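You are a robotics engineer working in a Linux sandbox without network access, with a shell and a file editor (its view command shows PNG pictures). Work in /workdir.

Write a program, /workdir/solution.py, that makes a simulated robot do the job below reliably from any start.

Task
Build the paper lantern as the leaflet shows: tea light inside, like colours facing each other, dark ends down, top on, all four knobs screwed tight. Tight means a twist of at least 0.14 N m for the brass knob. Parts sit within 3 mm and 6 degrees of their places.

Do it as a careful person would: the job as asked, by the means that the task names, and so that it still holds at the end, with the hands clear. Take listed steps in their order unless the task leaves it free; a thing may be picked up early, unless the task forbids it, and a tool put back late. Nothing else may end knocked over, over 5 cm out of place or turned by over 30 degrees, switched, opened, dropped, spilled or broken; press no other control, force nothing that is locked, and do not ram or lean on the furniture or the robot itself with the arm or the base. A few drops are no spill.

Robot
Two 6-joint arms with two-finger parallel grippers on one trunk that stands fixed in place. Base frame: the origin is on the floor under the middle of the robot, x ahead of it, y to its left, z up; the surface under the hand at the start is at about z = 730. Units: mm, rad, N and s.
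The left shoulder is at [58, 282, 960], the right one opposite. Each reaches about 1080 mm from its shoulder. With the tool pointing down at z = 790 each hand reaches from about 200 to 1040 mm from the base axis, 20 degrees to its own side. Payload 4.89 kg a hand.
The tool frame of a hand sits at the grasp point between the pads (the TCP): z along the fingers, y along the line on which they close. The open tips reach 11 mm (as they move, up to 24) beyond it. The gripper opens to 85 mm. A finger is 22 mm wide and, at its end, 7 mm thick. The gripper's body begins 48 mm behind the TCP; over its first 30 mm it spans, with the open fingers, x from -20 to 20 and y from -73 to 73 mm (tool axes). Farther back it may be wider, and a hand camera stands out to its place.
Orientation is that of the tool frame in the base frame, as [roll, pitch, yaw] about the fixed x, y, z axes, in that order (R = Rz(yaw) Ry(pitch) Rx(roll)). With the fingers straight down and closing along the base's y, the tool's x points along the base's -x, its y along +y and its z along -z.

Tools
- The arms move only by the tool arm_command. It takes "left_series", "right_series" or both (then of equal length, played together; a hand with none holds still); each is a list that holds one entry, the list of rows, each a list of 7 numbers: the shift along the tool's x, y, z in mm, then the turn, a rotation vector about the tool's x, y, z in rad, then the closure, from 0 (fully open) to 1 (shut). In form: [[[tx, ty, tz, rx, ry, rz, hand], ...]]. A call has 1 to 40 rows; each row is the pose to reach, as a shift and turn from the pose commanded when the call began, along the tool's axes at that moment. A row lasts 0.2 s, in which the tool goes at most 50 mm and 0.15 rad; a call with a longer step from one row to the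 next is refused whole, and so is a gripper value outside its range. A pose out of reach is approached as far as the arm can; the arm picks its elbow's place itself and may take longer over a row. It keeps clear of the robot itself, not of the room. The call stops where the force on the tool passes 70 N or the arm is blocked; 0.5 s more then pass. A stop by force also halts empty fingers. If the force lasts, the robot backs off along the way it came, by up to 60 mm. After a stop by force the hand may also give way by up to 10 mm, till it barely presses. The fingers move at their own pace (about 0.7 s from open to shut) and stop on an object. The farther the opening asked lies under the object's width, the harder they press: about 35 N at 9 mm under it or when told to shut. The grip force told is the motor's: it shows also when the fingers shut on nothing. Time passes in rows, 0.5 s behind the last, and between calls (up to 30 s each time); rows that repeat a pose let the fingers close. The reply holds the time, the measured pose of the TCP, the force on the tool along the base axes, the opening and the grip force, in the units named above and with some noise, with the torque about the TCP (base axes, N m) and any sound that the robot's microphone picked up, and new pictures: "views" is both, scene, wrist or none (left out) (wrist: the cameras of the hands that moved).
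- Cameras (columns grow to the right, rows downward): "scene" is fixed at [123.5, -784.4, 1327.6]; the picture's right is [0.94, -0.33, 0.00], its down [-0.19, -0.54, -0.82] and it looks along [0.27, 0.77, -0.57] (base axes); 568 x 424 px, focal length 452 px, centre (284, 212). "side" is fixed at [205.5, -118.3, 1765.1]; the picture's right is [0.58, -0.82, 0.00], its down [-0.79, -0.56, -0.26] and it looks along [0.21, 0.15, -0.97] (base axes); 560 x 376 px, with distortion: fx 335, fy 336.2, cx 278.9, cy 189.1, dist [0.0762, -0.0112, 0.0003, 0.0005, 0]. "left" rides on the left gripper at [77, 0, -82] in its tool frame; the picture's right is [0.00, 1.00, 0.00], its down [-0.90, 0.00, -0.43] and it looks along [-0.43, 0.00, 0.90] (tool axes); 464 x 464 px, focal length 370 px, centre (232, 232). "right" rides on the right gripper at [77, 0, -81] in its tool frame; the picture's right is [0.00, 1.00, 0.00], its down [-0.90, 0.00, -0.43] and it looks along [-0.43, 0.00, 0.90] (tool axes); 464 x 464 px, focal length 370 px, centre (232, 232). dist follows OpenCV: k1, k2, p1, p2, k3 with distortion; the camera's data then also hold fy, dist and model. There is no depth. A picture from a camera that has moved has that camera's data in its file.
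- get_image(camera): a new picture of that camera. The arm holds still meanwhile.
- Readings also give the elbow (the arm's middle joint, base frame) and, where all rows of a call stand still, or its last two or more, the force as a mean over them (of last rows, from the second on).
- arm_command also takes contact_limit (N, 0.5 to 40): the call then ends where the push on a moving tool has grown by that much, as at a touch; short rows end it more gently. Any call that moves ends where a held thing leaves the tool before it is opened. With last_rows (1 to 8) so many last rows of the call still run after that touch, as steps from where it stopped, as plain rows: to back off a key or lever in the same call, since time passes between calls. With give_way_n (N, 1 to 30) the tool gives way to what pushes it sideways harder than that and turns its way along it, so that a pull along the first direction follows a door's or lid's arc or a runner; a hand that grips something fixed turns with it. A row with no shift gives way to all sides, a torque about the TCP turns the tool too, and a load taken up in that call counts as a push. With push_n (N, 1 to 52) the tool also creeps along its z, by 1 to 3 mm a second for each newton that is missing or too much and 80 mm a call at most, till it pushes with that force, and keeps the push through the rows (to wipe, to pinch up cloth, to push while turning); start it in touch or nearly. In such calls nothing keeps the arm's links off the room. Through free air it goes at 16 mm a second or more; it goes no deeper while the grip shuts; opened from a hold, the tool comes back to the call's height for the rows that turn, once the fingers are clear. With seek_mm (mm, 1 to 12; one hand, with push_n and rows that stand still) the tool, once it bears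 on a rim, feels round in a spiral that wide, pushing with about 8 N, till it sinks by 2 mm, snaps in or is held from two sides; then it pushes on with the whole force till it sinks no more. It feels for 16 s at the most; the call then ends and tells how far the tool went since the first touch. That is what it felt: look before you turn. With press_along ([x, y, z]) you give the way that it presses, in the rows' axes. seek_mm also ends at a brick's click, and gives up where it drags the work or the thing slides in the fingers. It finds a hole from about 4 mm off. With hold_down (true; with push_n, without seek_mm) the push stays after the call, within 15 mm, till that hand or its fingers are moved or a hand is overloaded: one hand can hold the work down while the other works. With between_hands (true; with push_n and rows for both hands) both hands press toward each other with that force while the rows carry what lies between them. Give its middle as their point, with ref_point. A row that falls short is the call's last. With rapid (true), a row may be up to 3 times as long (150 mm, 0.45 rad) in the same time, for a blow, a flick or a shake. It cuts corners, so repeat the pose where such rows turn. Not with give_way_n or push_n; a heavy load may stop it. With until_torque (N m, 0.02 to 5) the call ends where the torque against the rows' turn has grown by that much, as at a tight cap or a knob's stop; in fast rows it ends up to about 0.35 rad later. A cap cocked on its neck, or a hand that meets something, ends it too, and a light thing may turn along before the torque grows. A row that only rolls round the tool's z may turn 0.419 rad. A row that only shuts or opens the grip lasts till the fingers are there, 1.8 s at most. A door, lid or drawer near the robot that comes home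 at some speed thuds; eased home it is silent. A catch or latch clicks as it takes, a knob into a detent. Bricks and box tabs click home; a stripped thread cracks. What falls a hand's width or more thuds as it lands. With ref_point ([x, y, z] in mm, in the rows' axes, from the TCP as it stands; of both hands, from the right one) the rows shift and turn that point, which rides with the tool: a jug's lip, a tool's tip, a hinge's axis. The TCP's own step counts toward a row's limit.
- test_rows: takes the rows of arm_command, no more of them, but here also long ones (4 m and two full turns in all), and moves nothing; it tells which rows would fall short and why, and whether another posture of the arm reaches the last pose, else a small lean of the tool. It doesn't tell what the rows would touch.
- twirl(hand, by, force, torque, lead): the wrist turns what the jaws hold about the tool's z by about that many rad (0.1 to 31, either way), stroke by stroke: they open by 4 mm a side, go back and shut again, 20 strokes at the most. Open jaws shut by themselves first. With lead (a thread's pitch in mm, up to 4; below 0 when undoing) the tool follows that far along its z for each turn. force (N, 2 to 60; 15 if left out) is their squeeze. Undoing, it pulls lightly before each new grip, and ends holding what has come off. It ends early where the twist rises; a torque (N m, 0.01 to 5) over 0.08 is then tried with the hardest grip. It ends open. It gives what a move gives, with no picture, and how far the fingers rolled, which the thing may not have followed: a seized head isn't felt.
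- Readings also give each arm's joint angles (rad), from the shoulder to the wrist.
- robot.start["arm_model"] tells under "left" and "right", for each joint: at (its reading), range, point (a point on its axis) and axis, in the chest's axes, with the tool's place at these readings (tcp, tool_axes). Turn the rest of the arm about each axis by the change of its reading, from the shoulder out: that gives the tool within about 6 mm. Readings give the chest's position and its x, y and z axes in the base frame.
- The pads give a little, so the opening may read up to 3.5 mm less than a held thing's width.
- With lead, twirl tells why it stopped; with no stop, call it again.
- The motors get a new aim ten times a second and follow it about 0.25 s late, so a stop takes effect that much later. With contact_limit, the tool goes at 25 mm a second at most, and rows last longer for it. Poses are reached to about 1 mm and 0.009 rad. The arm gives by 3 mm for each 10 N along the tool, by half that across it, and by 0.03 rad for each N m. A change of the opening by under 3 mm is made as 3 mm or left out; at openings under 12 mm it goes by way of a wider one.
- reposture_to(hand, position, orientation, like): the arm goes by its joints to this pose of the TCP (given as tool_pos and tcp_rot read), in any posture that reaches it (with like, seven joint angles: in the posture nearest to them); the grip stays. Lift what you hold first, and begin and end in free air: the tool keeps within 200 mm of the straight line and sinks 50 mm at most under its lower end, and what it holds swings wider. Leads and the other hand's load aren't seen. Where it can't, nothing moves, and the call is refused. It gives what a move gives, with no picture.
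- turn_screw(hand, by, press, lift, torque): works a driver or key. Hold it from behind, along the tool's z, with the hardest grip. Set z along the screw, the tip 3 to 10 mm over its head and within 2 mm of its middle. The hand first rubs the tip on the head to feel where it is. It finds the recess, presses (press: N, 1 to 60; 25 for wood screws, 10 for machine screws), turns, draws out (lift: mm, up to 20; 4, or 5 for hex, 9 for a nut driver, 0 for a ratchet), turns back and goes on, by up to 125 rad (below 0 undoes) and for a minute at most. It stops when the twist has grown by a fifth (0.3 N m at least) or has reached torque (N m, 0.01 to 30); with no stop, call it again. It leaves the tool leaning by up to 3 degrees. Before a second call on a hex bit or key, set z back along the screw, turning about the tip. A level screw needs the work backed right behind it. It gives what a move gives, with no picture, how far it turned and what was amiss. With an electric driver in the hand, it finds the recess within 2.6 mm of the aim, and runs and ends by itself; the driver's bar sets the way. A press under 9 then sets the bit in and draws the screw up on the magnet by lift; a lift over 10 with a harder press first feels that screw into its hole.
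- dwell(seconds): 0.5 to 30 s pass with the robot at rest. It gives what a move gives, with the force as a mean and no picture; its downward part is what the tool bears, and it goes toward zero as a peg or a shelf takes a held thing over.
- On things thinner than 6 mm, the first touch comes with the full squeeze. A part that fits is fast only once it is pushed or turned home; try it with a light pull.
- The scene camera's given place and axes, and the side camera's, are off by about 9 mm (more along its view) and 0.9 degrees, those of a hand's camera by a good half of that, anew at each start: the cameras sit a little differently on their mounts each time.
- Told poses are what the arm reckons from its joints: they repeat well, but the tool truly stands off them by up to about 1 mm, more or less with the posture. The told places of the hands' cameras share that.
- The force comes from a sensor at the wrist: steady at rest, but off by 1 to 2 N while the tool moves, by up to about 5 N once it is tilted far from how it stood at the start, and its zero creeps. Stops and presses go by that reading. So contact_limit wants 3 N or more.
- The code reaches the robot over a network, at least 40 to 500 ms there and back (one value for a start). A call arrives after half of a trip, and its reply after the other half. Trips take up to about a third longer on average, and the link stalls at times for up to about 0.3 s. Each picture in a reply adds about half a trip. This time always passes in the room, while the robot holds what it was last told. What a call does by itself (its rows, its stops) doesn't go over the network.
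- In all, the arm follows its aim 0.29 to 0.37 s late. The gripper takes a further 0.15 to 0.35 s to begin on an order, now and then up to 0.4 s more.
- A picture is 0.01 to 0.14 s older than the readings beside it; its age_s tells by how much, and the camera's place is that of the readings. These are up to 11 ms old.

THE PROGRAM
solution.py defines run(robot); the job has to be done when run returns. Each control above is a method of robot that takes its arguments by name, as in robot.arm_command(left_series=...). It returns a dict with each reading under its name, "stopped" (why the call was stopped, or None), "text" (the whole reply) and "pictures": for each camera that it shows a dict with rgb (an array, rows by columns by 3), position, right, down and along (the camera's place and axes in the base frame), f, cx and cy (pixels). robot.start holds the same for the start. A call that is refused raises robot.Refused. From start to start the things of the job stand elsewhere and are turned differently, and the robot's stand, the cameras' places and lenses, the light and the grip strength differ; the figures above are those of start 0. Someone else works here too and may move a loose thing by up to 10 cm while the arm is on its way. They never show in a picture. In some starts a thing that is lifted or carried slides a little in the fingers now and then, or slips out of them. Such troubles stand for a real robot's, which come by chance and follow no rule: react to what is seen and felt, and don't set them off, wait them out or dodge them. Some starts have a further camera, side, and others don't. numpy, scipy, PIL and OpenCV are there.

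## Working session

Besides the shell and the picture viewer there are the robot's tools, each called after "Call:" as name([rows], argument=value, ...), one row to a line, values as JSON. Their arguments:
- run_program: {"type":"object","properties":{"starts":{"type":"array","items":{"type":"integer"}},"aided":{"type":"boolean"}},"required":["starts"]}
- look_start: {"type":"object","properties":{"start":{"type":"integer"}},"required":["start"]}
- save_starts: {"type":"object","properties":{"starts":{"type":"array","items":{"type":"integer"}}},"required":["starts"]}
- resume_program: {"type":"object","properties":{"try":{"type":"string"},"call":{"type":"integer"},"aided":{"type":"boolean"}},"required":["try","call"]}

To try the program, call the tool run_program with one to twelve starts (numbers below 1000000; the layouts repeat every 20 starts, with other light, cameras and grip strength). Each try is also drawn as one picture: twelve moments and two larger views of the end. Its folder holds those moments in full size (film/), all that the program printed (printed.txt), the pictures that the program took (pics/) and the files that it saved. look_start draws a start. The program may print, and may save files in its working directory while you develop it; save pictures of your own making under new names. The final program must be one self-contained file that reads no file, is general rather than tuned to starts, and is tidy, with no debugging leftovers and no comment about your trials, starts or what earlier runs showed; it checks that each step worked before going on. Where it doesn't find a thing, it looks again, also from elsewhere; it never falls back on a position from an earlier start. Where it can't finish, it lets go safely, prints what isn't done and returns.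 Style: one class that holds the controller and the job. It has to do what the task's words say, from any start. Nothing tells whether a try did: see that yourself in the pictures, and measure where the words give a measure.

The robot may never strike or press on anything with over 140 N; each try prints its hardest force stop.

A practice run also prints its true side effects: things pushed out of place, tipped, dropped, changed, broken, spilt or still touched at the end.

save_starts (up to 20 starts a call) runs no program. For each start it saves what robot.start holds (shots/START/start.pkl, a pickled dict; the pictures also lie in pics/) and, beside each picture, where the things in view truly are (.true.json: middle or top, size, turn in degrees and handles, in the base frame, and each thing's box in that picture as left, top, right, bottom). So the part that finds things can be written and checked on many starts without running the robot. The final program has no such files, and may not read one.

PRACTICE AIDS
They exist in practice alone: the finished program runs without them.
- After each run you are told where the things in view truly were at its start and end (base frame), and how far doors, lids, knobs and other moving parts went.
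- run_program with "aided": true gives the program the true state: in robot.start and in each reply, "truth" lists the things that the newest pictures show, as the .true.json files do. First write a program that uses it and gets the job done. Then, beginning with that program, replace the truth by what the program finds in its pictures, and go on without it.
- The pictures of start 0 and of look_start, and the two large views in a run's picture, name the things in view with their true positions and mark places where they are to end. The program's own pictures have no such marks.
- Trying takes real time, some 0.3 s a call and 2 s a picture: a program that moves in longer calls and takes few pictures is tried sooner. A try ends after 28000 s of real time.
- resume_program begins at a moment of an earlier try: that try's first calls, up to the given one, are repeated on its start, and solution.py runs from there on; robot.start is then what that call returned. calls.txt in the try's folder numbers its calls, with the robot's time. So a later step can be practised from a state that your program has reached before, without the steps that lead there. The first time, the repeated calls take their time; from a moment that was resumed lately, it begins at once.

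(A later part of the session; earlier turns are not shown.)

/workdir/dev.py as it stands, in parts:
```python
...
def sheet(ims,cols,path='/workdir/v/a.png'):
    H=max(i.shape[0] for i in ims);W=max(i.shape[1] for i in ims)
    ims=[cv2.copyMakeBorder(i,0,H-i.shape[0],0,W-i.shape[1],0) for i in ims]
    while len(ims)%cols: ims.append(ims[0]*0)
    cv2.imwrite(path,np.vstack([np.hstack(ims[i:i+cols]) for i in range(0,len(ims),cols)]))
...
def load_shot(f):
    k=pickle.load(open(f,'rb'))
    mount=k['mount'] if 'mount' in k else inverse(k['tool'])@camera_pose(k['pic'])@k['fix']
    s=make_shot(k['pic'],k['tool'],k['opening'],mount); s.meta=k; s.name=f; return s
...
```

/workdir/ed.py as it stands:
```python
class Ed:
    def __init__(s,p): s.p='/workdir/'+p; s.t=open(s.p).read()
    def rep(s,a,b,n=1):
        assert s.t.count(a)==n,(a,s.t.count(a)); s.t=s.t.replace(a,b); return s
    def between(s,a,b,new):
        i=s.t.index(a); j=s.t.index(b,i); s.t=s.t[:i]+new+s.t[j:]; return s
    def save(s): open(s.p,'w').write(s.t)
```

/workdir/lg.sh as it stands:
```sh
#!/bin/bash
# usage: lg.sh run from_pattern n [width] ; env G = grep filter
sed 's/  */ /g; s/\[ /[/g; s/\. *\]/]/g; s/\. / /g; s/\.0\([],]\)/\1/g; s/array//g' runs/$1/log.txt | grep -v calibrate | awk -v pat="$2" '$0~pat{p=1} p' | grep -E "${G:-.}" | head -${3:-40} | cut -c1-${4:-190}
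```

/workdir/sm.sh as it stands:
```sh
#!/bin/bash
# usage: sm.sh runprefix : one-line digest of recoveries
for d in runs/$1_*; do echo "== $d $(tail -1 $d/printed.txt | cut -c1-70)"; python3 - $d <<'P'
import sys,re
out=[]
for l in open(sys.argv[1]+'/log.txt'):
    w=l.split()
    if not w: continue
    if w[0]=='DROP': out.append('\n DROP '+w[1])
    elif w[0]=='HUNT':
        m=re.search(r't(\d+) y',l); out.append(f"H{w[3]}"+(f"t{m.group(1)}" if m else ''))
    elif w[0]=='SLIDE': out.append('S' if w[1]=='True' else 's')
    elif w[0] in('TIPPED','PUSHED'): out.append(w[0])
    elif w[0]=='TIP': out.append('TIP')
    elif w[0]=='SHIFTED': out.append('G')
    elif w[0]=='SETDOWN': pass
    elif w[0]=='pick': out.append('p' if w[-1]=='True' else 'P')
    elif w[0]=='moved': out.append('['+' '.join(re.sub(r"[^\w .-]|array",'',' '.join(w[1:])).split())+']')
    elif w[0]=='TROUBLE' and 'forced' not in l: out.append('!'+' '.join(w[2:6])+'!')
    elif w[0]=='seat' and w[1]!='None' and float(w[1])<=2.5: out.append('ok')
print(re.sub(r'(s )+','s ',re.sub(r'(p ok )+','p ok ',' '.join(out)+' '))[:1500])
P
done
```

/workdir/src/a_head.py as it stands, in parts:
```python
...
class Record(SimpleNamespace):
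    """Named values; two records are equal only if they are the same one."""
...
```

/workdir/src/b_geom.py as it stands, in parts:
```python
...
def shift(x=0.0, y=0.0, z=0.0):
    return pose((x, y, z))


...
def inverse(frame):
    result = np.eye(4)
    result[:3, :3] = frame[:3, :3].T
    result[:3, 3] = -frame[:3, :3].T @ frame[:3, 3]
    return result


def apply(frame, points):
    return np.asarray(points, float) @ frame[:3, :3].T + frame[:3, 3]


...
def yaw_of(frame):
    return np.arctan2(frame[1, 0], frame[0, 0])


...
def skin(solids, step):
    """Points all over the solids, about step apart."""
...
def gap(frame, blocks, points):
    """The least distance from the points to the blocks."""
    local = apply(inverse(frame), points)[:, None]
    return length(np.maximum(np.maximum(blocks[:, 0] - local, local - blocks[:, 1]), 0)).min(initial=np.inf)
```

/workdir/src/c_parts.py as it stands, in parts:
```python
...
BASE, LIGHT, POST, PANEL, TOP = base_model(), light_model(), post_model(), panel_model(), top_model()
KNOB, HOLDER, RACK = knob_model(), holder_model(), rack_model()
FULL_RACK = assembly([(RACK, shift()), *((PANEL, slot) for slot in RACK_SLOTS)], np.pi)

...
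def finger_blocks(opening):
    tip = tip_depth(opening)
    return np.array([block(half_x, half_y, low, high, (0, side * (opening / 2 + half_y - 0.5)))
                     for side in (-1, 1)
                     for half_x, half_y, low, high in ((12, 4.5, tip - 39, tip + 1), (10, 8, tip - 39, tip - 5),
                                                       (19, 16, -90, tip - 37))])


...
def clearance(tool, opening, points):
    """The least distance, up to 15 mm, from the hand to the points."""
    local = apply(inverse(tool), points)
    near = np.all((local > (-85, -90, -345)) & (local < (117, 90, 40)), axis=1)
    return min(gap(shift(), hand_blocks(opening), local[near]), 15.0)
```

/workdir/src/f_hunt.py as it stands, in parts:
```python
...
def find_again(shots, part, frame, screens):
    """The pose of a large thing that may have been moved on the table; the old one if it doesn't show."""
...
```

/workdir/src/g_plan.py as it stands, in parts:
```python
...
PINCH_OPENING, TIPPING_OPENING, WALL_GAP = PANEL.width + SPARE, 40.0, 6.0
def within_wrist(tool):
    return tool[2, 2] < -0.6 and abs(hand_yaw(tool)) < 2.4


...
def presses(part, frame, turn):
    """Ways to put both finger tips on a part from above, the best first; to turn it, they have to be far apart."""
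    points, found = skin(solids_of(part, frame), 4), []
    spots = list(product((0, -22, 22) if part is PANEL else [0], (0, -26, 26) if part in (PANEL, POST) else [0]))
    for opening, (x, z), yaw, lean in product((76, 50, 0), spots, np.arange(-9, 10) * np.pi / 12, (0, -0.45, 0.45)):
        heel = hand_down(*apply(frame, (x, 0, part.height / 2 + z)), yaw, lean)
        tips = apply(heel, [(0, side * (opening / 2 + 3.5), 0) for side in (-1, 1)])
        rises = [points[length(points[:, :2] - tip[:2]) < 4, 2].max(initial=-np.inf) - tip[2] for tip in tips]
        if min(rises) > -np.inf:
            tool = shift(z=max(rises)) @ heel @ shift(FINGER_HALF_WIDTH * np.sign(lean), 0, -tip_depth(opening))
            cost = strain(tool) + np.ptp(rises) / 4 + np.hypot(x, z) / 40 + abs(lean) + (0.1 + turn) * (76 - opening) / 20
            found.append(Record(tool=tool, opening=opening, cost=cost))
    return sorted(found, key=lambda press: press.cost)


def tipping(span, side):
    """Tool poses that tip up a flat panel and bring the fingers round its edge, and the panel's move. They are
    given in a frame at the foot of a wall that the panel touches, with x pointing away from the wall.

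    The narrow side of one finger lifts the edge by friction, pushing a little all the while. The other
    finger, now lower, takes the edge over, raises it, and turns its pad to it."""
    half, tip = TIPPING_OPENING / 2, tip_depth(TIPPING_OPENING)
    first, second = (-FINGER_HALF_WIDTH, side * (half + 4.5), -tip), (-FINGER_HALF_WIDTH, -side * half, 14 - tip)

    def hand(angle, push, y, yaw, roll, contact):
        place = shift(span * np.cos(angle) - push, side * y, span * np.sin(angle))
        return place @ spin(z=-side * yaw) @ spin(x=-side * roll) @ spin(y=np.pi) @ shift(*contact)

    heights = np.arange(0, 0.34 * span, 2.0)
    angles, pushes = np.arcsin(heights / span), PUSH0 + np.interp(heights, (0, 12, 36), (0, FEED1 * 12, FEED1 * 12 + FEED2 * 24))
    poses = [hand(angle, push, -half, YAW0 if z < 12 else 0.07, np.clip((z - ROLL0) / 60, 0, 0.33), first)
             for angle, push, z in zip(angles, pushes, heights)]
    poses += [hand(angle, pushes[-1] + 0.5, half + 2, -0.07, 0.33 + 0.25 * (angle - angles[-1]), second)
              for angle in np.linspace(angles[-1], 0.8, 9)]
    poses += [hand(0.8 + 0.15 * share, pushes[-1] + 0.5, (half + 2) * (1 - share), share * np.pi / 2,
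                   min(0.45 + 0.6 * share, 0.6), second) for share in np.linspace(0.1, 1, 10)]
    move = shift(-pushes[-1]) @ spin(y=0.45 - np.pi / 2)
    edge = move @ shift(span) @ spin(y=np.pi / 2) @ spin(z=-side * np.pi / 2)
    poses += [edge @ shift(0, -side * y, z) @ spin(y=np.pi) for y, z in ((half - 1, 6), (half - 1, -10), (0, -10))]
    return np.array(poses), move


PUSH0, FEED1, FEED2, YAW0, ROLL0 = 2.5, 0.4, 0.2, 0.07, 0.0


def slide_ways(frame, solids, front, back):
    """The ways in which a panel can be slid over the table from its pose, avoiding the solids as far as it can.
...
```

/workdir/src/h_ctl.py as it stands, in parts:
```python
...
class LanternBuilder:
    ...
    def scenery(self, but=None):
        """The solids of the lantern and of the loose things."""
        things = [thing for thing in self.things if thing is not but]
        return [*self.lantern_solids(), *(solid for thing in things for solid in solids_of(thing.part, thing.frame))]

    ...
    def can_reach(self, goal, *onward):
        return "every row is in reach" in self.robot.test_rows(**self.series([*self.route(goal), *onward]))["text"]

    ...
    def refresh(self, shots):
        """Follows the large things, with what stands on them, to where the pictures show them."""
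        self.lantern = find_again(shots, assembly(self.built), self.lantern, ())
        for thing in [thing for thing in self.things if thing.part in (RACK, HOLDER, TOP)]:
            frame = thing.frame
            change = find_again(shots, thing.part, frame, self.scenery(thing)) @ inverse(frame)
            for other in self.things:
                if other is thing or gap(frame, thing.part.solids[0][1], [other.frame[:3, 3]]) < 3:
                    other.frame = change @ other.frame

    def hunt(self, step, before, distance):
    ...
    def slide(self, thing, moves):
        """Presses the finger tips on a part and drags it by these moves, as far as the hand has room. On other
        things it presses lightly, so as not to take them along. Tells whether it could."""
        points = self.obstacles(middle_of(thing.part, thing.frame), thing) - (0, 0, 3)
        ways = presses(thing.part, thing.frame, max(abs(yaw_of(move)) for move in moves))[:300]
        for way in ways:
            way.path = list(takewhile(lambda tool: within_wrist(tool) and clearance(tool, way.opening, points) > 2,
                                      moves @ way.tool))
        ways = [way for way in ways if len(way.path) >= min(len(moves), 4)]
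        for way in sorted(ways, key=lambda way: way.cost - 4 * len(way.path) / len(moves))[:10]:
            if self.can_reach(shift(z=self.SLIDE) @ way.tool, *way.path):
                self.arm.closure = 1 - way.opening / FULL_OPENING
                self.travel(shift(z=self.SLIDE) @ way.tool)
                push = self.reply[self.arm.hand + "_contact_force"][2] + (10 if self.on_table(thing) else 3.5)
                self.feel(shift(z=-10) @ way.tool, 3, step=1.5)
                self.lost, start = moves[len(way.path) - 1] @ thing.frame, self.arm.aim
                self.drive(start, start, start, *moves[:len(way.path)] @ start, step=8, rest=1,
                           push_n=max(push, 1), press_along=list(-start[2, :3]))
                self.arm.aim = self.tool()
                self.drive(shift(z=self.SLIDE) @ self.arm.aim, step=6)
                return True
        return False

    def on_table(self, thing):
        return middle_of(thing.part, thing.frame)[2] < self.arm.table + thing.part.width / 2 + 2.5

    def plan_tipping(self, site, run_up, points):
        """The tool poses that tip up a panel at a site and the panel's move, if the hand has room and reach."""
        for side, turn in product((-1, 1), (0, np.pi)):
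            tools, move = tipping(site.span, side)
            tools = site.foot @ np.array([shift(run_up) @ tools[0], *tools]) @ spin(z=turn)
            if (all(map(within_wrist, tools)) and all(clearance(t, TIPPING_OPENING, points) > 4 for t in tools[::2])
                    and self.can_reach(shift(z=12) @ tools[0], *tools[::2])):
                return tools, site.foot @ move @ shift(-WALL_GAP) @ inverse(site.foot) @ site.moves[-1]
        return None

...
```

```bash
cd /workdir && for s in 13 14 9 10; do echo == $s; G='moved' ./lg.sh 037_start$s STEP 14 200; done; G='HUNT|SLIDE|TIP|stop|moved|TROUBLE|DROP' ./lg.sh 037_start13 DROP 45 170
```

```text
== 13
 moved ('top', ([-149.8, -264.2]), -1.9)
 moved ('top', ([-15.7, -17.7]), -87.1) ('panel rack', ([-4.9, -475.3]), -61.6)
 moved ('post holder', ([4.4, 4.6]), 0.6) ('top', ([4.4, 4.6]), 0.6) ('panel rack', ([4.4, 4.6]), -179.4)
 moved ('post holder', ([-6 , 0.8]), 0.0) ('top', ([-6 , 0.8]), 0.0) ('panel rack', ([-6 , 0.8]), 0.0)
 moved ('lantern', ([-2.1, 2.7]), 1.8)
 moved ('panel rack', ([-93.1, -468.6]), 85.6)
 moved ('post holder', ([-3.6, -0.9]), 0.0) ('top', ([-3.6, -0.9]), 0.0) ('panel rack', ([-97., -470]), 85.6)
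== 14
 moved ('post holder', ([3.3, 4.4]), 0.5)
 moved ('post holder', ([-5.6, 1]), 0.3)
 moved ('post holder', ([5.7, -0.3]), -0.3)
 moved ('top', ([2.5, 0.4]), 0.1)
 moved ('post holder', ([-1.2, -2.4]), -0.6)
 moved ('post holder', ([0.1, -2.2]), 0.6) ('top', ([-2.4, -0.5]), -0.4) ('panel rack', ([-22., -4]), -0.1)
 moved ('top', ([2.1, 0.4]), 0.1) ('panel rack', ([17.1, -0.1]), 1.0)
 moved ('panel rack', ([3.4, 1]), -1.9)
 moved ('top', ([-2.2, -1.1]), -0.0) ('panel rack', ([-2.9, -5]), 0.5)
 moved ('top', ([2.5, 1]), -0.1)
== 9
 moved ('post holder', ([-0.2, 10.2]), -0.3)
 moved ('post holder', ([-0.4, -6.5]), -0.3)
 moved ('post holder', ([0.7, -1.9]), 0.5)
 moved ('post holder', ([1.4, 6.7]), 0.3)
== 10
 moved ('top', ([-151.7, -288.7]), 1.7) ('panel rack', ([6.6, -464]), 15.7)
DROP post at [612 -100 906] base [573 49]
 HUNT s36 sup 0.97 n 826 m 3.2 [631 -150 793] axis [-0 0 1] ny 0.00 TRUE [631, -150, 793] t0 y-75.0
 stop slide_home t=299.9 [530.6 104.5 846.9] goal [530.5 104.3 841.1] F [0.5, 0, 0] w 18.0 touch 
 stop enter_rods/lower t=341.4 [517.3 6.5 975.5] goal [517.5 5.8 966.1] F [0.1, -0.9, 0.8] w 18.0 touch 
 stop slide_home t=366.0 [517.2 6 851.4] goal [516.9 5.7 842.3] F [0.1, -0.6, 0] w 18.0 touch 
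 stop slide_home t=368.4 [517.1 6 847.4] goal [517.2 6 842.3] F [-0.4, 0, 0.8] w 18.0 touch 
 stop line_up/travel t=410.3 [634.9 156.3 989.5] goal [649.9 38.8 990.5] F [-0.9, 0.3, 0] w 0.0 forced: left the tool 
TROUBLE the panel slipped out of the fingers enter/line_up/travel (forced)
DROP panel at [635 157 895] base [574 49]
 HUNT s54 sup 0.91 n 570 m 3.9 [633 154 743] axis [-0.05 -0.97 0.22] ny 0.97 TRUE [632, 153, 743] t77 y177.0
 stop raise_panel/slide t=461.7 [655.7 152.5 768.9] goal [654.9 152.5 758] F [-0.9, 0.2, 1.3] w 0.0 touch 
 SLIDE True 14 [633 154 743] -> [578 174 743] w 0 of [578 174 743] turn -0.00 cpu 54
 HUNT s58 sup 0.91 n 588 m 3.9 [612 154 743] axis [-0.11 -0.97 0.23] ny 0.97 TRUE [611, 154, 743] t77 y173.0
 stop raise_panel/slide t=510.9 [612 154.3 768.8] goal [611.6 154.5 758.3] F [-0.7, 0.2, 1.9] w 0.0 touch 
 SLIDE True 14 [612 154 743] -> [572 174 743] w 0 of [557 174 743] turn 0.00 cpu 69
 HUNT s62 sup 0.94 n 585 m 3.9 [611 155 743] axis [-0.11 -0.97 0.24] ny 0.97 TRUE [611, 154, 743] t77 y173.0
 stop raise_panel/slide t=559.5 [610.5 153.8 769.2] goal [610.5 154.8 759] F [-1.3, -0.2, 1.3] w 0.0 touch 
 SLIDE True 14 [611 155 743] -> [571 175 743] w 0 of [556 175 743] turn -0.00 cpu 85
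 HUNT s66 sup 0.90 n 562 m 3.9 [611 155 743] axis [-0.11 -0.97 0.23] ny 0.97 TRUE [611, 154, 743] t77 y174.0
 stop raise_panel/slide t=607.5 [611.3 154.3 769] goal [611 154.7 758.5] F [-1.4, 0.4, 2] w 0.0 touch 
 SLIDE True 14 [611 155 743] -> [571 175 743] w 0 of [556 175 743] turn -0.00 cpu 100
 HUNT s70 sup 0.88 n 552 m 3.8 [611 155 743] axis [-0.11 -0.97 0.24] ny 0.97 TRUE [611, 155, 743] t77 y174.0
 stop raise_panel/slide t=655.8 [610.4 155 768.7] goal [610.8 155.2 758.6] F [-0.6, 0.6, 1.4] w 0.0 touch 
 SLIDE True 14 [611 155 743] -> [571 175 743] w 0 of [556 175 743] turn -0.00 cpu 116
 HUNT s74 sup 0.87 n 556 m 3.8 [599 156 742] axis [-0.12 -0.97 0.23] ny 0.97 TRUE [598, 156, 743] t76 y173.0
 stop raise_panel/slide t=702.5 [599.2 155.6 768] goal [598.9 155.7 755.4] F [-1.1, 0.3, 1.5] w 50.4 touch 
 SLIDE True 14 [599 156 742] -> [559 176 742] w 50 of [544 176 742] turn 0.00 cpu 131
 HUNT s78 sup 0.86 n 558 m 3.8 [591 156 742] axis [-0.11 -0.97 0.23] ny 0.97 TRUE [590, 156, 743] t76 y173.0
 stop raise_panel/slide t=755.3 [590.8 156 770.4] goal [590.9 156.4 758.1] F [-0.5, -0.1, 1.3] w 0.0 touch 
 SLIDE True 14 [591 156 742] -> [551 176 742] w 0 of [536 176 742] turn 0.00 cpu 146
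 HUNT s82 sup 0.91 n 585 m 3.9 [589 157 743] axis [-0.11 -0.97 0.23] ny 0.97 TRUE [589, 157, 743] t77 y174.0
 stop raise_panel/slide t=807.3 [589.3 156.6 770.5] goal [589.1 156.5 758.4] F [0.1, -0.2, 1.2] w 0.0 touch 
 SLIDE True 14 [589 157 743] -> [549 177 743] w 0 of [534 177 743] turn -0.00 cpu 160
 HUNT s86 sup 0.91 n 563 m 3.9 [588 158 744] axis [-0.1 -0.97 0.24] ny 0.97 TRUE [588, 157, 743] t77 y174.0
 stop raise_panel/slide t=859.8 [588.4 157.4 770.5] goal [588.3 157.5 759.2] F [-0.9, 0.2, 1.9] w 0.0 touch 
 SLIDE True 14 [588 158 744] -> [548 178 744] w 0 of [533 178 744] turn -0.00 cpu 174
 HUNT s90 sup 0.86 n 532 m 3.8 [588 158 743] axis [-0.08 -0.97 0.23] ny 0.97 TRUE [588, 158, 743] t77 y175.0
 stop raise_panel/slide t=912.0 [588.2 157.9 770.3] goal [587.9 157.8 758.7] F [-1.4, -0.3, 1.5] w 0.0 touch 
 SLIDE True 14 [588 158 743] -> [548 178 743] w 0 of [533 178 743] turn 0.00 cpu 189
 HUNT s94 sup 0.91 n 565 m 3.9 [588 159 743] axis [-0.07 -0.97 0.23] ny 0.97 TRUE [587, 158, 743] t77 y176.0
 stop raise_panel/slide t=965.0 [609.5 157.2 768.5] goal [609.4 156.9 758.4] F [-0.7, -0.2, 1.3] w 0.0 touch 
 SLIDE True 14 [588 159 743] -> [538 179 743] w 0 of [533 179 743] turn 0.00 cpu 206
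 HUNT s98 sup 0.87 n 537 m 3.8 [587 159 743] axis [-0.07 -0.97 0.23] ny 0.97 TRUE [587, 158, 743] t77 y176.0
 stop raise_panel/slide t=1013.2 [609.1 156.2 768.7] goal [609.3 156.9 758.2] F [-0.2, 0.1, 1.9] w 0.0 touch 
 SLIDE True 14 [587 159 743] -> [537 179 743] w 0 of [532 179 743] turn 0.00 cpu 221
```

```bash
cd /workdir && for s in 14 13 15 9 10; do echo == $s; grep -n -B4 -iE "stop.*(70 N|passe|blocked|force)" runs/037_start$s/log.txt | grep -v forced | sed 's/  */ /g' | grep -E "stop|TIP|SLIDE|HUNT" | cut -c1-220 | head -8; done; cat runs/037_start14/printed.txt | head -20
```

```text
== 14
254- stop raise_panel/slide t=2326.1 [ 341.7 -167.2 759.5] goal [ 343. -168. 768.2] F [0.2, -1.3, -1.5] w 76.0 stopped in row 4 (left hand): the held thing left the tool; the commanded pose is now the 
255- SLIDE True 17 [338. -95. 731.] -> [ 341. -167. 731.] w 76 of [ 341. -167. 731.] turn -0.14 cpu 440
256- HUNT s171 sup 0.97 n 665 m 4.2 [ 343. -160. 732.] axis [-0.01 -1. 0. ] ny 1.00 TRUE [342.0, -160.0, 731.0] t90 y180.0
257- TIP {('base', 2): 1.8, ('post holder', 3): 1} [ 293. -154. 752.] yaw 0.02..1.52
258: stop raise_panel/tip_up t=2384.8 [ 282.2 -150.9 751.9] goal [ 367.9 -161.4 796.2] F [-2.9, -3.9, -1.1] w 40.3 stopped in row 15 (left hand): the force on the tool passed its limit at 72 N (the reading 
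265- HUNT s177 sup 0.94 n 609 m 4.1 [ 343. -160. 731.] axis [-0. -1. 0.] ny 1.00 TRUE [342.0, -160.0, 731.0] t90 y180.0
266- TIP {('base', 2): 1.8, ('post holder', 3): 2} [ 293. -154. 752.] yaw 0.02..1.52
267: stop raise_panel/tip_up t=2460.7 [ 282.3 -149.7 752.4] goal [ 367.9 -161.5 796.2] F [-3.4, -3.8, -0.7] w 39.3 stopped in row 15 (left hand): the force on the tool passed its limit at 73 N (the reading 
== 13
282- stop raise_panel/slide t=2564.8 [594.6 162.9 757.4] goal [594.9 162.9 766.4] F [0.5, -1.6, 1.2] w 76.0 stopped in row 4 (left hand): the held thing left the tool; the commanded pose is now the 
283- SLIDE True 7 [569. 184. 731.] -> [595. 162. 731.] w 76 of [595. 162. 731.] turn -0.03 cpu 654
284- HUNT s231 sup 0.96 n 621 m 4.2 [592. 165. 731.] axis [ 1. -0.08 -0. ] ny 1.00 TRUE [592.0, 165.0, 731.0] t90 y-94.0
285- TIP {('base', 2): 1, ('base', 1): 1} [600. 210. 751.] yaw -1.58..-0.08
286: stop raise_panel/tip_up/travel t=2602.8 [602.7 231.1 788.3] goal [602.1 230.8 763.5] F [-0.8, -1.8, 3.5] w 40.0 stopped in row 26 (left hand): the force on the tool passed its limit at 70 N (the reading 
293- HUNT s237 sup 0.92 n 568 m 4.1 [593. 165. 730.] axis [ 1. -0.08 -0.01] ny 1.00 TRUE [592.0, 165.0, 731.0] t90 y-94.0
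294- TIP {('base', 2): 1, ('base', 1): 2} [601. 210. 751.] yaw -1.58..-0.08
295: stop raise_panel/tip_up/travel t=2651.8 [603.7 230.7 788.2] goal [602.2 230.8 763.5] F [-0.1, -1.3, 5.4] w 40.3 stopped in row 26 (left hand): the force on the tool passed its limit at 70 N (the reading 
== 15
== 9
== 10
the panel slipped out of the fingers; trying again
the panel slipped out of the fingers; trying again
the panel couldn't be stood up; trying again
the panel slipped out of the fingers; trying again
the fingers didn't close on the panel; trying again
the fingers didn't close on the panel; trying again
the fingers didn't close on the panel; trying again
The lantern is built.
```

```bash
cd /workdir && grep -hE "^ +stop" runs/037_start14/log.txt | grep -v touch | sed 's/  */ /g' | cut -c1-230 | head -20; ./sm.sh 037 | cut -c1-700
```

```text
 stop line_up/travel t=408.4 [512.2 317.3 991.6] goal [549.2 106.4 991.5] F [0.3, 0.0, -0.3] w 0.0 forced: left the tool 
 stop line_up/travel t=579.2 [451.8 153.7 991.2] goal [451.7 153.6 991.2] F [0.4, 0.3, 0.9] w 0.0 forced: left the tool 
 stop raise_panel/slide t=1717.8 [360.6 36.1 761. ] goal [361.2 35.6 767.8] F [-0.2, -0.4, -0.4] w 76.4 stopped in row 4 (left hand): the held thing left the tool; the commanded pose is now the 
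 stop line_up/travel t=2064.0 [421.3 203.4 991.5] goal [418.5 56.2 991.4] F [-0.1, -0.7, -1.4] w 0.0 forced: left the tool 
 stop raise_panel/slide t=2141.2 [340.3 21.8 761. ] goal [341.2 22.7 767.9] F [0.6, -1.0, -1.1] w 76.0 stopped in row 4 (left hand): the held thing left the tool; the commanded pose is now the 
 stop raise_panel/slide t=2261.7 [ 334.6 -114.7 760.8] goal [ 335.3 -113.8 767.9] F [0.4, -1.2, -0.9] w 76.0 stopped in row 4 (left hand): the held thing left the tool; the commanded pose is now the 
 stop raise_panel/slide t=2326.1 [ 341.7 -167.2 759.5] goal [ 343. -168. 768.2] F [0.2, -1.3, -1.5] w 76.0 stopped in row 4 (left hand): the held thing left the tool; the commanded pose is now the 
 stop raise_panel/tip_up t=2384.8 [ 282.2 -150.9 751.9] goal [ 367.9 -161.4 796.2] F [-2.9, -3.9, -1.1] w 40.3 stopped in row 15 (left hand): the force on the tool passed its limit at 72 N (the reading 
 stop raise_panel/tip_up t=2460.7 [ 282.3 -149.7 752.4] goal [ 367.9 -161.5 796.2] F [-3.4, -3.8, -0.7] w 39.3 stopped in row 15 (left hand): the force on the tool passed its limit at 73 N (the reading 
 stop raise_panel/tip_up t=2539.8 [ 282.4 -149.5 753.1] goal [ 368.2 -161.7 796.3] F [-2.7, -3.5, -0.6] w 39.7 stopped in row 16 (left hand): the force on the tool passed its limit at 71 N (the reading 
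== runs/037_start10 Not done: panel, panel
p ok p 
 DROP panel H0.92t30 P G ok p 
 DROP panel ok p 
 DROP panel H0.91t1 P G !panel slipped out of! 
 DROP panel H0.80t65 S H0.83t65 S H0.81t65 S H0.83t65 S H0.83t65 S H0.84t65 S H0.85t65 S H0.82t65 S H0.87t65 S H0.87t65 S H0.87t65 S H0.88t65 S H0.86t65 S H0.88t65 S !panel couldn't be stood! H0.87t65 S H0.85t65 S H0.88t65 S H0.89t65 S H0.84t65 S H0.86t65 S H0.80t65 S H0.89t65 S H0.86t65 S H0.83t65 S H0.88t65 S H0.84t65 S H0.85t65 S H0.86t65 S !panel couldn't be stood! H0.88t65 S H0.85t65 S H0.87t65 S H0.00t65 [top -151.7 -288.7 1.7 panel rack 6.6 -464. 15.7] H0.76t65 P !fingers met something on! H0.75t65 P !fingers met something on! H0.83t66 P !fingers met something on! H0.85t66 P !fingers met something on! H0.84t67 P !fingers met something on! H0.83t67 P !fingers met something on! 
== runs/037_start13 Not done: panel
p ok p !post slipped out of! 
 DROP post H0.97t0 p ok p 
 DROP panel H0.91t77 S H0.91t77 S H0.94t77 S H0.90t77 S H0.88t77 S H0.87t76 S H0.86t76 S H0.91t77 S H0.91t77 S H0.86t77 S H0.91t77 S H0.87t77 S H0.94t77 S H0.94t77 S !panel couldn't be stood! H0.92t77 S H0.88t77 S H0.88t77 S H0.89t77 S H0.87t77 S H0.88t77 S H0.88t78 S H0.89t78 S H0.86t78 S H0.92t79 S H0.83t79 S H0.87t79 S H0.90t79 S H0.93t90 S !panel couldn't be stood! H0.95t90 S H0.97t90 TIP TIPPED G G ok p 
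 DROP panel H0.92t62 P !fingers didn't close on! H0.93t90 S H0.96t90 S H0.97t90 S [top -149.8 -264.2 -1.9] H0.00t90 [top -15.7 -17.7 -87.1 panel rack -4.9 -475.3 -61.6] H0.76t90 S H0.87t90 S [post holder 4.4 4.6 0.6 top 4.4 4.6 0.6 panel rack 4.4 4.6 -179.4] H0.89t90 S H0.94t90 S H0.89t90 S H0.96t90 TIP !arm was stopped on! H0.92t90 TIP !arm was stopped on! H0.92t90 TIP !arm was stopped on! H0.98t90 S [post holder -6. 0.8 0.0 top -6. 0.8 0.0 panel rack -6. 0.8 0.0] H0.96t90 S H0.95t90 TIP TIPPED G G G !panel doesn't go in! G !panel isn't down on! [lantern -2.1 2.7 1.8] H0.44t2 H0.39t2 p !panel doesn't go in! G ok p !fingers didn't close on! [panel rack -93.1 -468.6 85.6] H0.57t0 H0.40t0 p ok
== runs/037_start14 The lantern is built.
p ok p 
 DROP panel H0.79t0 P G ok p 
 DROP panel [post holder 3.3 4.4 0.5] H0.83t80 S H0.97t80 S H0.89t80 S H0.91t80 S H0.93t80 S H0.89t80 S H0.89t80 S H0.95t79 S H0.90t79 S H0.89t79 S H0.93t79 S H0.86t79 S [post holder -5.6 1. 0.3] H0.91t79 S [post holder 5.7 -0.3 -0.3] H0.86t79 S !panel couldn't be stood! [top 2.5 0.4 0.1] H0.83t79 S H0.91t90 S [post holder -1.2 -2.4 -0.6] H0.96t90 S [post holder 0.1 -2.2 0.6 top -2.4 -0.5 -0.4 panel rack -22. -4. -0.1] H0.87t90 S [top 2.1 0.4 0.1 panel rack 17.1 -0.1 1.0] H0.98t90 TIP PUSHED [panel rack 3.4 1. -1.9] H0.96t90 TIP PUSHED H0.83t90 TIP TIPPED G G G ok p 
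 DROP panel H0.91t90 S [top -2.2 -1.1 -0.0 panel rack -2.9 -5. 0.5] H0.97t90 S [top 2.5 1. -0.1] H0.98t90 S H0.94t90 S H0.97t90 TIP !fingers didn't close on! H0.94t90 TIP !fingers didn't close on! H0.86t90 TIP !fingers didn't close on! H0.92t90 S H0.96t90 S H0.87t90 TIP TIPPED G G ok p ok 
== runs/037_start15 The lantern is built.
p ok p 
 DROP panel H0.95t31 P G ok p 
 DROP panel H0.88t0 P G ok p 
 DROP panel H0.92t1 P G ok p ok 
== runs/037_start9 Not done: panel, panel, panel, panel
p ok p 
 DROP panel H0.88t75 s !is no way to! H0.79t75 S H0.87t76 s !is no way to! [post holder -0.2 10.2 -0.3] H0.91t76 S H0.87t76 s !is no way to! H0.91t76 S H0.91t75 s !is no way to! [post holder -0.4 -6.5 -0.3] H0.91t75 S H0.92t76 s !is no way to! [post holder 0.7 -1.9 0.5] H0.91t76 S H0.88t75 s !is no way to! H0.90t75 S H0.91t76 S H0.89t76 s !is no way to! [post holder 1.4 6.7 0.3] H0.91t76 S H0.88t76 s !is no way to! H0.92t76 S H0.89t76 s !is no way to! 
```

```bash
cd /workdir && cat dev.py | head -70; for s in 9 10 13 14; do echo == $s; grep -m1 -A1 -E "HUNT.* t(6[0-9]|7[0-9]|80) " runs/037_start$s/log.txt | sed 's/  */ /g' | cut -c1-200; done
```

```text
import pickle, glob, cv2, numpy as np, sys, time
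from scipy.spatial.transform import Rotation
def load_src(*names):
    g={}
    exec('\n'.join(open(f).read() for f in sorted(glob.glob('/workdir/src/[a-g]_*.py'))), g)
    return g
G=load_src(); globals().update({k:v for k,v in G.items() if not k.startswith('__')})
np.set_printoptions(precision=3, suppress=True, linewidth=170)
def tool_of(r,h):
    T=np.eye(4); T[:3,:3]=Rotation.from_euler('xyz',r[h+'_tcp_rot']).as_matrix(); T[:3,3]=r[h+'_tool_pos']; return T
def old_shot(path,h='right',fix=np.eye(4)):
    r,pic=pickle.load(open(path,'rb'))
    return make_shot(pic,tool_of(r,h),r[h+'_grip_width'],fix)
def draw(shot, items, sc=2, crop=None):
    im=cv2.resize(np.clip(shot.rgb,0,255).astype(np.uint8)[:,:,::-1],None,fx=sc,fy=sc,interpolation=cv2.INTER_CUBIC)
    allp=[]
    for it in items:
        part,frame=it[:2]; screens=it[2] if len(it)>2 else ()
        m=match_edges(shot,part,frame,1.5,screens)
        if not len(m.weight): continue
        px=project(shot,apply(frame,m.points)); allp.append(px)
        for p,w,o in zip(px,m.weight,m.offset):
            cv2.circle(im,tuple(int(v) for v in ((p+0.5)*sc-0.5)*16),12,(0,255,0) if w>0.3 and abs(o)<0.9 else (0,0,255),-1,cv2.LINE_AA,4)
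    if crop and allp:
        c=(np.vstack(allp).min(0)+np.vstack(allp).max(0))/2*sc
        im=cv2.getRectSubPix(im,(crop,crop),tuple(map(float,np.round(c)+0.5)))
    return im
def sheet(ims,cols,path='/workdir/v/a.png'):
    H=max(i.shape[0] for i in ims);W=max(i.shape[1] for i in ims)
    ims=[cv2.copyMakeBorder(i,0,H-i.shape[0],0,W-i.shape[1],0) for i in ims]
    while len(ims)%cols: ims.append(ims[0]*0)
    cv2.imwrite(path,np.vstack([np.hstack(ims[i:i+cols]) for i in range(0,len(ims),cols)]))
def ortho(shot,frame,half,res):
    g=np.arange(-half,half,res)+res/2
    P=np.stack([*np.meshgrid(g,-g),np.zeros((len(g),len(g)))],-1)
    return cv2.remap(shot.rgb,project(shot,apply(frame,P)).astype(np.float32),None,cv2.INTER_CUBIC).clip(0,255).astype(np.uint8)[:,:,::-1].copy()
def load_shot(f):
    k=pickle.load(open(f,'rb'))
    mount=k['mount'] if 'mount' in k else inverse(k['tool'])@camera_pose(k['pic'])@k['fix']
    s=make_shot(k['pic'],k['tool'],k['opening'],mount); s.meta=k; s.name=f; return s
def load_run(d): return [load_shot(f) for f in sorted(glob.glob(d+'/s[0-9]*.pkl'))]
def builder_from(shot):
    """An offline controller in the state that a dev shot recorded."""
    exec("".join(open(f).read() for f in sorted(glob.glob("/workdir/src/[h-z]_*.py"))), G)
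    B=G['LanternBuilder']; b=B.__new__(B); k=shot.meta
    P={p.name:p for p in (BASE,LIGHT,POST,PANEL,TOP,KNOB,HOLDER,RACK)}
    b.arm=Record(hand=k['hand'],aim=k['tool'],closure=0,table=k['table'],mount=k['mount'])
    b.lantern=k['lantern']; b.built=[(P[n],f) for n,f in k['built']]
    b.things=[loose(P[n],f,c) for n,f,c in k['things']]; b.held=None; b.lost=k.get('lost')
    b.can_reach=lambda goal: True
    return b
== 9
 HUNT s46 sup 0.88 n 571 m 3.8 [481. 131. 749.] axis [0.32 0.92 0.25] ny 0.96 TRUE [480.0, 130.0, 750.0] t75 y-17.0
 SLIDE False 14 [481. 131. 749.] -> [481. 131. 749.] w 85 of [441. 131. 749.] turn -1.31 cpu 39
== 10
 HUNT s72 sup 0.80 n 463 m 3.3 [544. 257. 754.] axis [-0.25 -0.87 0.43] ny 0.90 TRUE [544.0, 257.0, 753.0] t65 y164.0
 stop raise_panel/slide t=735.4 [544. 257.5 780.7] goal [543.8 257.3 767.7] F [0.1, -0.2, 0.7] w 50.5 touch 
== 13
 HUNT s54 sup 0.91 n 570 m 3.9 [633. 154. 743.] axis [-0.05 -0.97 0.22] ny 0.97 TRUE [632.0, 153.0, 743.0] t77 y177.0
 stop raise_panel/slide t=461.7 [655.7 152.5 768.9] goal [654.9 152.5 758. ] F [-0.9, 0.2, 1.3] w 0.0 touch 
== 14
 HUNT s59 sup 0.83 n 552 m 3.8 [461. 191. 744.] axis [ 0.75 -0.63 0.18] ny 0.98 TRUE [460.0, 191.0, 745.0] t80 y-131.0
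 stop raise_panel/slide t=647.8 [460.9 190.8 771.2] goal [461.1 191. 760.1] F [0.3, 0.1, 1.7] w 0.0 touch 
```

```bash
cd /workdir && cat > k1.py <<'E'
from dev import *
ims=[]
for r,n in (('9',46),('10',72),('13',54),('14',59)):
    ss=[load_shot(f'runs/037_start{r}/s{i:03d}.pkl') for i in range(n-3,n+1)]
    for s in ss[:2]: ims.append(np.clip(s.rgb,0,255).astype(np.uint8)[:,:,::-1].copy())
    k=ss[0].meta; print(r,k['lantern'][:2,3],np.degrees(yaw_of(k['lantern'])).round(),[(t[0],t[1][:3,3].round(),np.degrees(yaw_of(t[1])).round()) for t in k['things'] if t[0] in('top','panel rack')],k['bounds'])
sheet(ims,4)
E
python3 k1.py
```

```text
9 [422.536  15.158] -11.0 [('top', array([588.,  68., 730.]), np.float64(90.0)), ('panel rack', array([441., 238., 730.]), np.float64(-81.0))] (np.float64(248.5335039842364), np.float64(678.2885877362868))
10 [483.022  -7.329] -1.0 [('top', array([643.,  11., 730.]), np.float64(88.0)), ('panel rack', array([484., 186., 730.]), np.float64(-106.0))] (np.float64(298.7805016435006), np.float64(732.732777823543))
13 [573.536  49.329] -7.0 [('top', array([756., 102., 729.]), np.float64(88.0)), ('panel rack', array([594., 296., 729.]), np.float64(-94.0))] (np.float64(397.47361538267603), np.float64(845.8854316217133))
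14 [478.046  81.489] 20.0 [('top', array([670., 106., 730.]), np.float64(-75.0)), ('panel rack', array([491., 319., 730.]), np.float64(-94.0))] (np.float64(297.81394623599726), np.float64(760.8052530739625))
```

View /workdir/v/a.png

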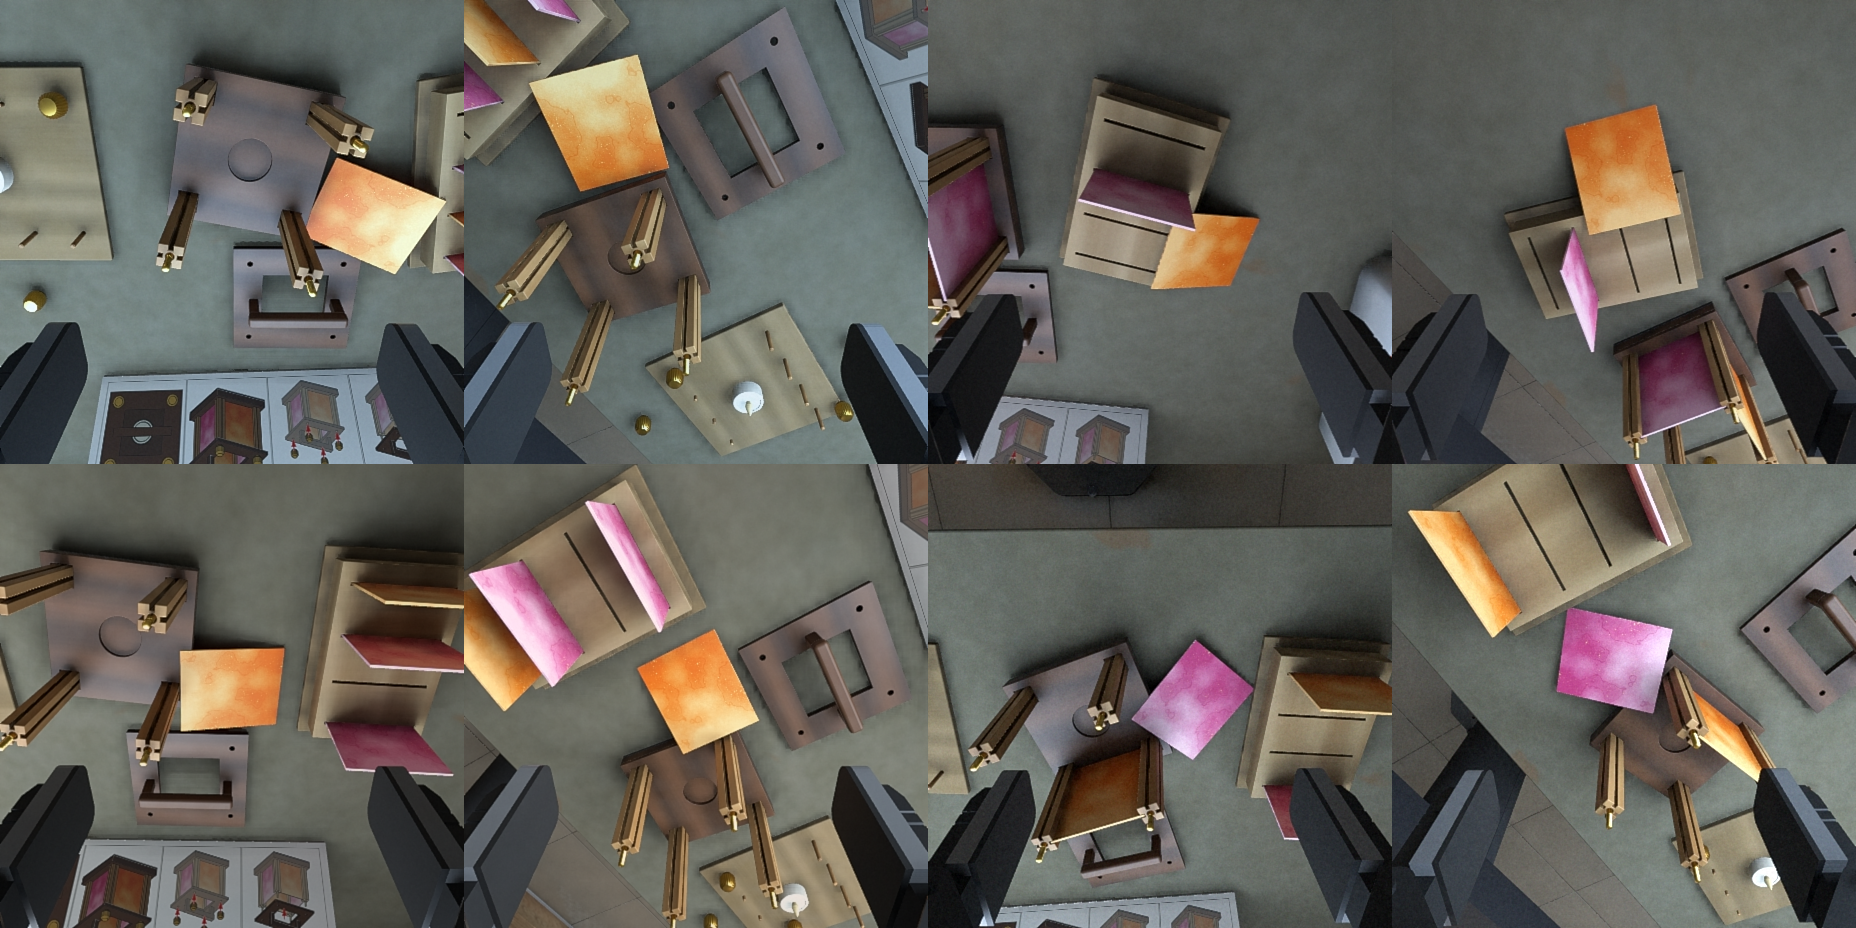

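```bash
cd /workdir && cat x3.py; head -5 runs/037_start9/calls.txt; for s in 9 10 13 14; do grep -m1 -E "^DROP panel" -A0 runs/037_start$s/log.txt; done; grep -E "DROP|stop line_up" runs/037_start10/log.txt runs/037_start14/log.txt runs/037_start9/log.txt| cut -c1-110
```

```text
def run(robot):
    b=restored(robot,'/workdir/runs/034_start9/s108.pkl'); L('bounds',b.front,b.back)
    near=np.array([289,27,731.])
    def state():
        nonlocal near
        t=flat_truth(b,near); near=np.array(t['centre'],float); return near.copy(), t['yaw']
    for op,push,move in [(50,10,(-5,100,0)),(76,10,(0,0,0.4)),(76,4,(0,0,-0.4)),(76,20,(0,0,0.4)),(76,4,(0,-40,-0.4)),(76,10,(0,40,0.4)),(76,20,(0,-40,-0.4)),(76,2,(0,40,0)),(0,4,(0,-40,0)),(0,10,(0,40,0))]:
        c,y=state(); yaw=wrap(np.radians(y),np.pi/2)
        tool=hand_down(*c[:2],b.arm.table+2.3+tip_depth(op),yaw)
        b.arm.closure=1-op/85; b.travel(shift(z=15)@tool); b.feel(shift(z=-8)@tool,3,step=1.5); z=b.tool()[2,3]
        goal=shift(move[0],move[1])@b.arm.aim@spin(z=-move[2])
        b.drive(b.arm.aim,goal,step=7,rest=1,push_n=push,press_along=list(-b.arm.aim[2,:3]))
        F=b.reply['left_contact_force']; tq=b.reply['left_torque']; dz=b.tool()[2,3]-z; dy=hand_yaw(b.tool())-yaw; txt=b.reply['text']
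        b.arm.aim=b.tool(); b.drive(shift(z=22)@b.arm.aim,step=6,rest=2)
        c2,y2=state(); L(op,push,move,'->',c2-c,f'{np.radians(y2-y):.2f} hand {dy:.2f} dz {dz:.1f}',F,tq)
    L(txt)
1 3.4 s arm_command
2 3.5 s test_rows
3 7.5 s arm_command
4 7.7 s get_image
5 9.6 s test_rows
DROP panel at [497.   1. 897.] base [422.  15.]
DROP panel at [506. 181. 897.] base [483.  -7.]
DROP panel at [635. 157. 895.] base [574.  49.]
DROP panel at [513. 317. 897.] base [477.  81.]
runs/037_start10/log.txt:    stop line_up/travel t=384.9 [506.3 180.5 990.9] goal [560.   -8.4 991.1] F [0.1, 
runs/037_start10/log.txt:DROP panel at [506. 181. 897.] base [483.  -7.]
runs/037_start10/log.txt:DROP panel at [484.  43. 860.] base [483.  -7.]
runs/037_start10/log.txt:    stop line_up/travel t=587.7 [419.2 205.2 991. ] goal [405.5  -5.7 991.1] F [1.1, 
runs/037_start10/log.txt:DROP panel at [419. 206. 897.] base [482.  -7.]
runs/037_start10/log.txt:    stop line_up/travel t=677.2 [513.7 207.7 991.8] goal [405.7  -4.7 991.8] F [0.5, 
runs/037_start10/log.txt:DROP panel at [515. 208. 897.] base [483.  -7.]
runs/037_start14/log.txt:    stop line_up/travel t=408.4 [512.2 317.3 991.6] goal [549.2 106.4 991.5] F [0.3, 
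runs/037_start14/log.txt:DROP panel at [513. 317. 897.] base [477.  81.]
runs/037_start14/log.txt:    stop line_up/travel t=579.2 [451.8 153.7 991.2] goal [451.7 153.6 991.2] F [0.4, 
runs/037_start14/log.txt:DROP panel at [452. 154. 897.] base [478.  81.]
runs/037_start14/log.txt:    stop line_up/travel t=2064.0 [421.3 203.4 991.5] goal [418.5  56.2 991.4] F [-0.1
runs/037_start14/log.txt:DROP panel at [421. 204. 897.] base [490.  85.]
runs/037_start9/log.txt:    stop line_up/travel t=345.6 [497.2   0.7 991.3] goal [497.3   0.3 991.1] F [0.3, 0
runs/037_start9/log.txt:DROP panel at [497.   1. 897.] base [422.  15.]
```

```bash
cd /workdir && cp -r src old6 && python3 - <<'E'
from ed import Ed
e=Ed('src/h_ctl.py')
e.rep('''            frame = thing.frame
            change = find_again(shots, thing.part, frame, self.scenery(thing)) @ inverse(frame)
            for other in self.things:
                if other is thing or gap(frame, thing.part.solids[0][1], [other.frame[:3, 3]]) < 3:
                    other.frame = change @ other.frame
''','''            before, thing.frame = thing.frame, find_again(shots, thing.part, thing.frame, self.scenery(thing))
            for rider in self.things:
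                if rider.part not in FIXTURES and gap(before, thing.part.solids[0][1], [rider.frame[:3, 3]]) < 3:
                    rider.frame = thing.frame @ inverse(before) @ rider.frame
''').rep("for thing in [thing for thing in self.things if thing.part in (RACK, HOLDER, TOP)]:","for thing in [thing for thing in self.things if thing.part in LARGE]:").rep("rider.part not in FIXTURES","rider.part not in LARGE")
e.rep('''            if (all(map(within_wrist, tools)) and all(clearance(t, TIPPING_OPENING, points) > 4 for t in tools[::2])
                    and self.can_reach(shift(z=12) @ tools[0], *tools[::2])):
''','''            if (apply(tools[0], skin([(shift(), finger_blocks(TIPPING_OPENING)[::3])], 200))[:, 0].min() > self.front - 8
                    and all(within_wrist(tool) and clearance(tool, TIPPING_OPENING, points) > 4 for tool in tools[::2])
                    and self.can_reach(shift(z=12) @ tools[0], *tools[::2])):
''')
e.rep('''                push = self.reply[self.arm.hand + "_contact_force"][2] + (10 if self.on_table(thing) else 3.5)
''','''                push = self.reply[self.arm.hand + "_contact_force"][2] + 10
''').rep("*moves[:len(way.path)] @ start, step=8, rest=1,","*moves[:len(way.path)] @ start, step=8 if self.on_table(thing) else 2.6, rest=1,")
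e.save()
e=Ed('src/c_parts.py')
e.rep("FULL_RACK = ","LARGE = (RACK, HOLDER, TOP)\nFULL_RACK = ").save()
e=Ed('src/g_plan.py')
e.rep('''            found.append(Record(tool=tool, opening=opening, cost=cost))''','''            found.append(Record(tool=tool, opening=opening, cost=cost + (heel[2, 3] + max(rises)) / 3))''')
e.rep("PUSH0 + np.interp(heights, (0, 12, 36), (0, FEED1 * 12, FEED1 * 12 + FEED2 * 24))","np.interp(heights, (0, 12, 36), (2.5, 7.3, 12.1))")
e.rep("YAW0 if z < 12 else 0.07, np.clip((z - ROLL0) / 60, 0, 0.33)","0.07, min(z / 60, 0.33)")
e.rep('''PUSH0, FEED1, FEED2, YAW0, ROLL0 = 2.5, 0.4, 0.2, 0.07, 0.0


''','')
e.save()
E
grep -n "def tipping" -A22 src/g_plan.py | tail -12
```

```text
101-        return place @ spin(z=-side * yaw) @ spin(x=-side * roll) @ spin(y=np.pi) @ shift(*contact)
102-
103-    heights = np.arange(0, 0.34 * span, 2.0)
104-    angles, pushes = np.arcsin(heights / span), np.interp(heights, (0, 12, 36), (2.5, 7.3, 12.1))
105-    poses = [hand(angle, push, -half, 0.07, min(z / 60, 0.33), first)
106-             for angle, push, z in zip(angles, pushes, heights)]
107-    poses += [hand(angle, pushes[-1] + 0.5, half + 2, -0.07, 0.33 + 0.25 * (angle - angles[-1]), second)
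108-              for angle in np.linspace(angles[-1], 0.8, 9)]
109-    poses += [hand(0.8 + 0.15 * share, pushes[-1] + 0.5, (half + 2) * (1 - share), share * np.pi / 2,
110-                   min(0.45 + 0.6 * share, 0.6), second) for share in np.linspace(0.1, 1, 10)]
111-    move = shift(-pushes[-1]) @ spin(y=0.45 - np.pi / 2)
112-    edge = move @ shift(span) @ spin(y=np.pi / 2) @ spin(z=-side * np.pi / 2)
```

```bash
cd /workdir && python3 - <<'E'
from ed import Ed
e=Ed('src/h_ctl.py')
e.rep('''            if (apply(tools[0], skin([(shift(), finger_blocks(TIPPING_OPENING)[::3])], 200))[:, 0].min() > self.front - 8
''','''            if (tools[0][0, 3] > self.front - 5
''').save()
E
cat > callof.py <<'E'
import sys,re
# usage: callof.py run shotnumber -> the call number of that get_image
run,n=sys.argv[1],int(sys.argv[2])
import pickle,glob
calls=[l.split() for l in open(f'/workdir/runs/{run}/calls.txt')]
im=[c for c in calls if c[-1]=='get_image']
print(len(im), len(glob.glob(f'/workdir/runs/{run}/s[0-9]*.pkl')))
log=open(f'/workdir/runs/{run}/log.txt').read()
for m in re.finditer(r'stop line_up/travel t=([\d.]+).*forced',log):
    t=float(m.group(1)); c=min(calls,key=lambda c:abs(float(c[1])-t)); print(t,c, calls[int(c[0])], calls[int(c[0])+1])
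E
for s in 9 10 13 14; do python3 callof.py 037_start$s 0; done; grep -E "HUNT" runs/037_start10/log.txt | head -4 | cut -c1-40; ls runs/037_start9/*.pkl | wc -l
```

```text
185 131
345.6 ['177', '345.6', 's', 'arm_command'] ['178', '345.7', 's', 'test_rows'] ['179', '348.9', 's', 'arm_command']
367 241
384.9 ['178', '384.9', 's', 'arm_command'] ['179', '385.2', 's', 'test_rows'] ['180', '392.5', 's', 'arm_command']
587.7 ['278', '587.7', 's', 'arm_command'] ['279', '588.0', 's', 'test_rows'] ['280', '595.3', 's', 'arm_command']
508 328
410.3 ['219', '410.3', 's', 'arm_command'] ['220', '410.4', 's', 'test_rows'] ['221', '415.4', 's', 'arm_command']
2072.0 ['1083', '2072.0', 's', 'arm_command'] ['1084', '2072.2', 's', 'test_rows'] ['1085', '2076.5', 's', 'arm_command']
323 209
408.4 ['175', '408.4', 's', 'arm_command'] ['176', '408.9', 's', 'test_rows'] ['177', '416.1', 's', 'arm_command']
579.2 ['251', '579.2', 's', 'arm_command'] ['252', '579.7', 's', 'test_rows'] ['253', '583.2', 's', 'arm_command']
2064.0 ['898', '2064.0', 's', 'arm_command'] ['899', '2064.5', 's', 'test_rows'] ['900', '2069.9', 's', 'arm_command']
  HUNT s46 sup 0.92 n 631 m 3.0 [532. 17
  HUNT s64 sup 0.91 n 486 m 2.7 [419. 20
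  HUNT s72 sup 0.80 n 463 m 3.3 [544. 25
  HUNT s76 sup 0.83 n 461 m 3.3 [545. 25
131
```

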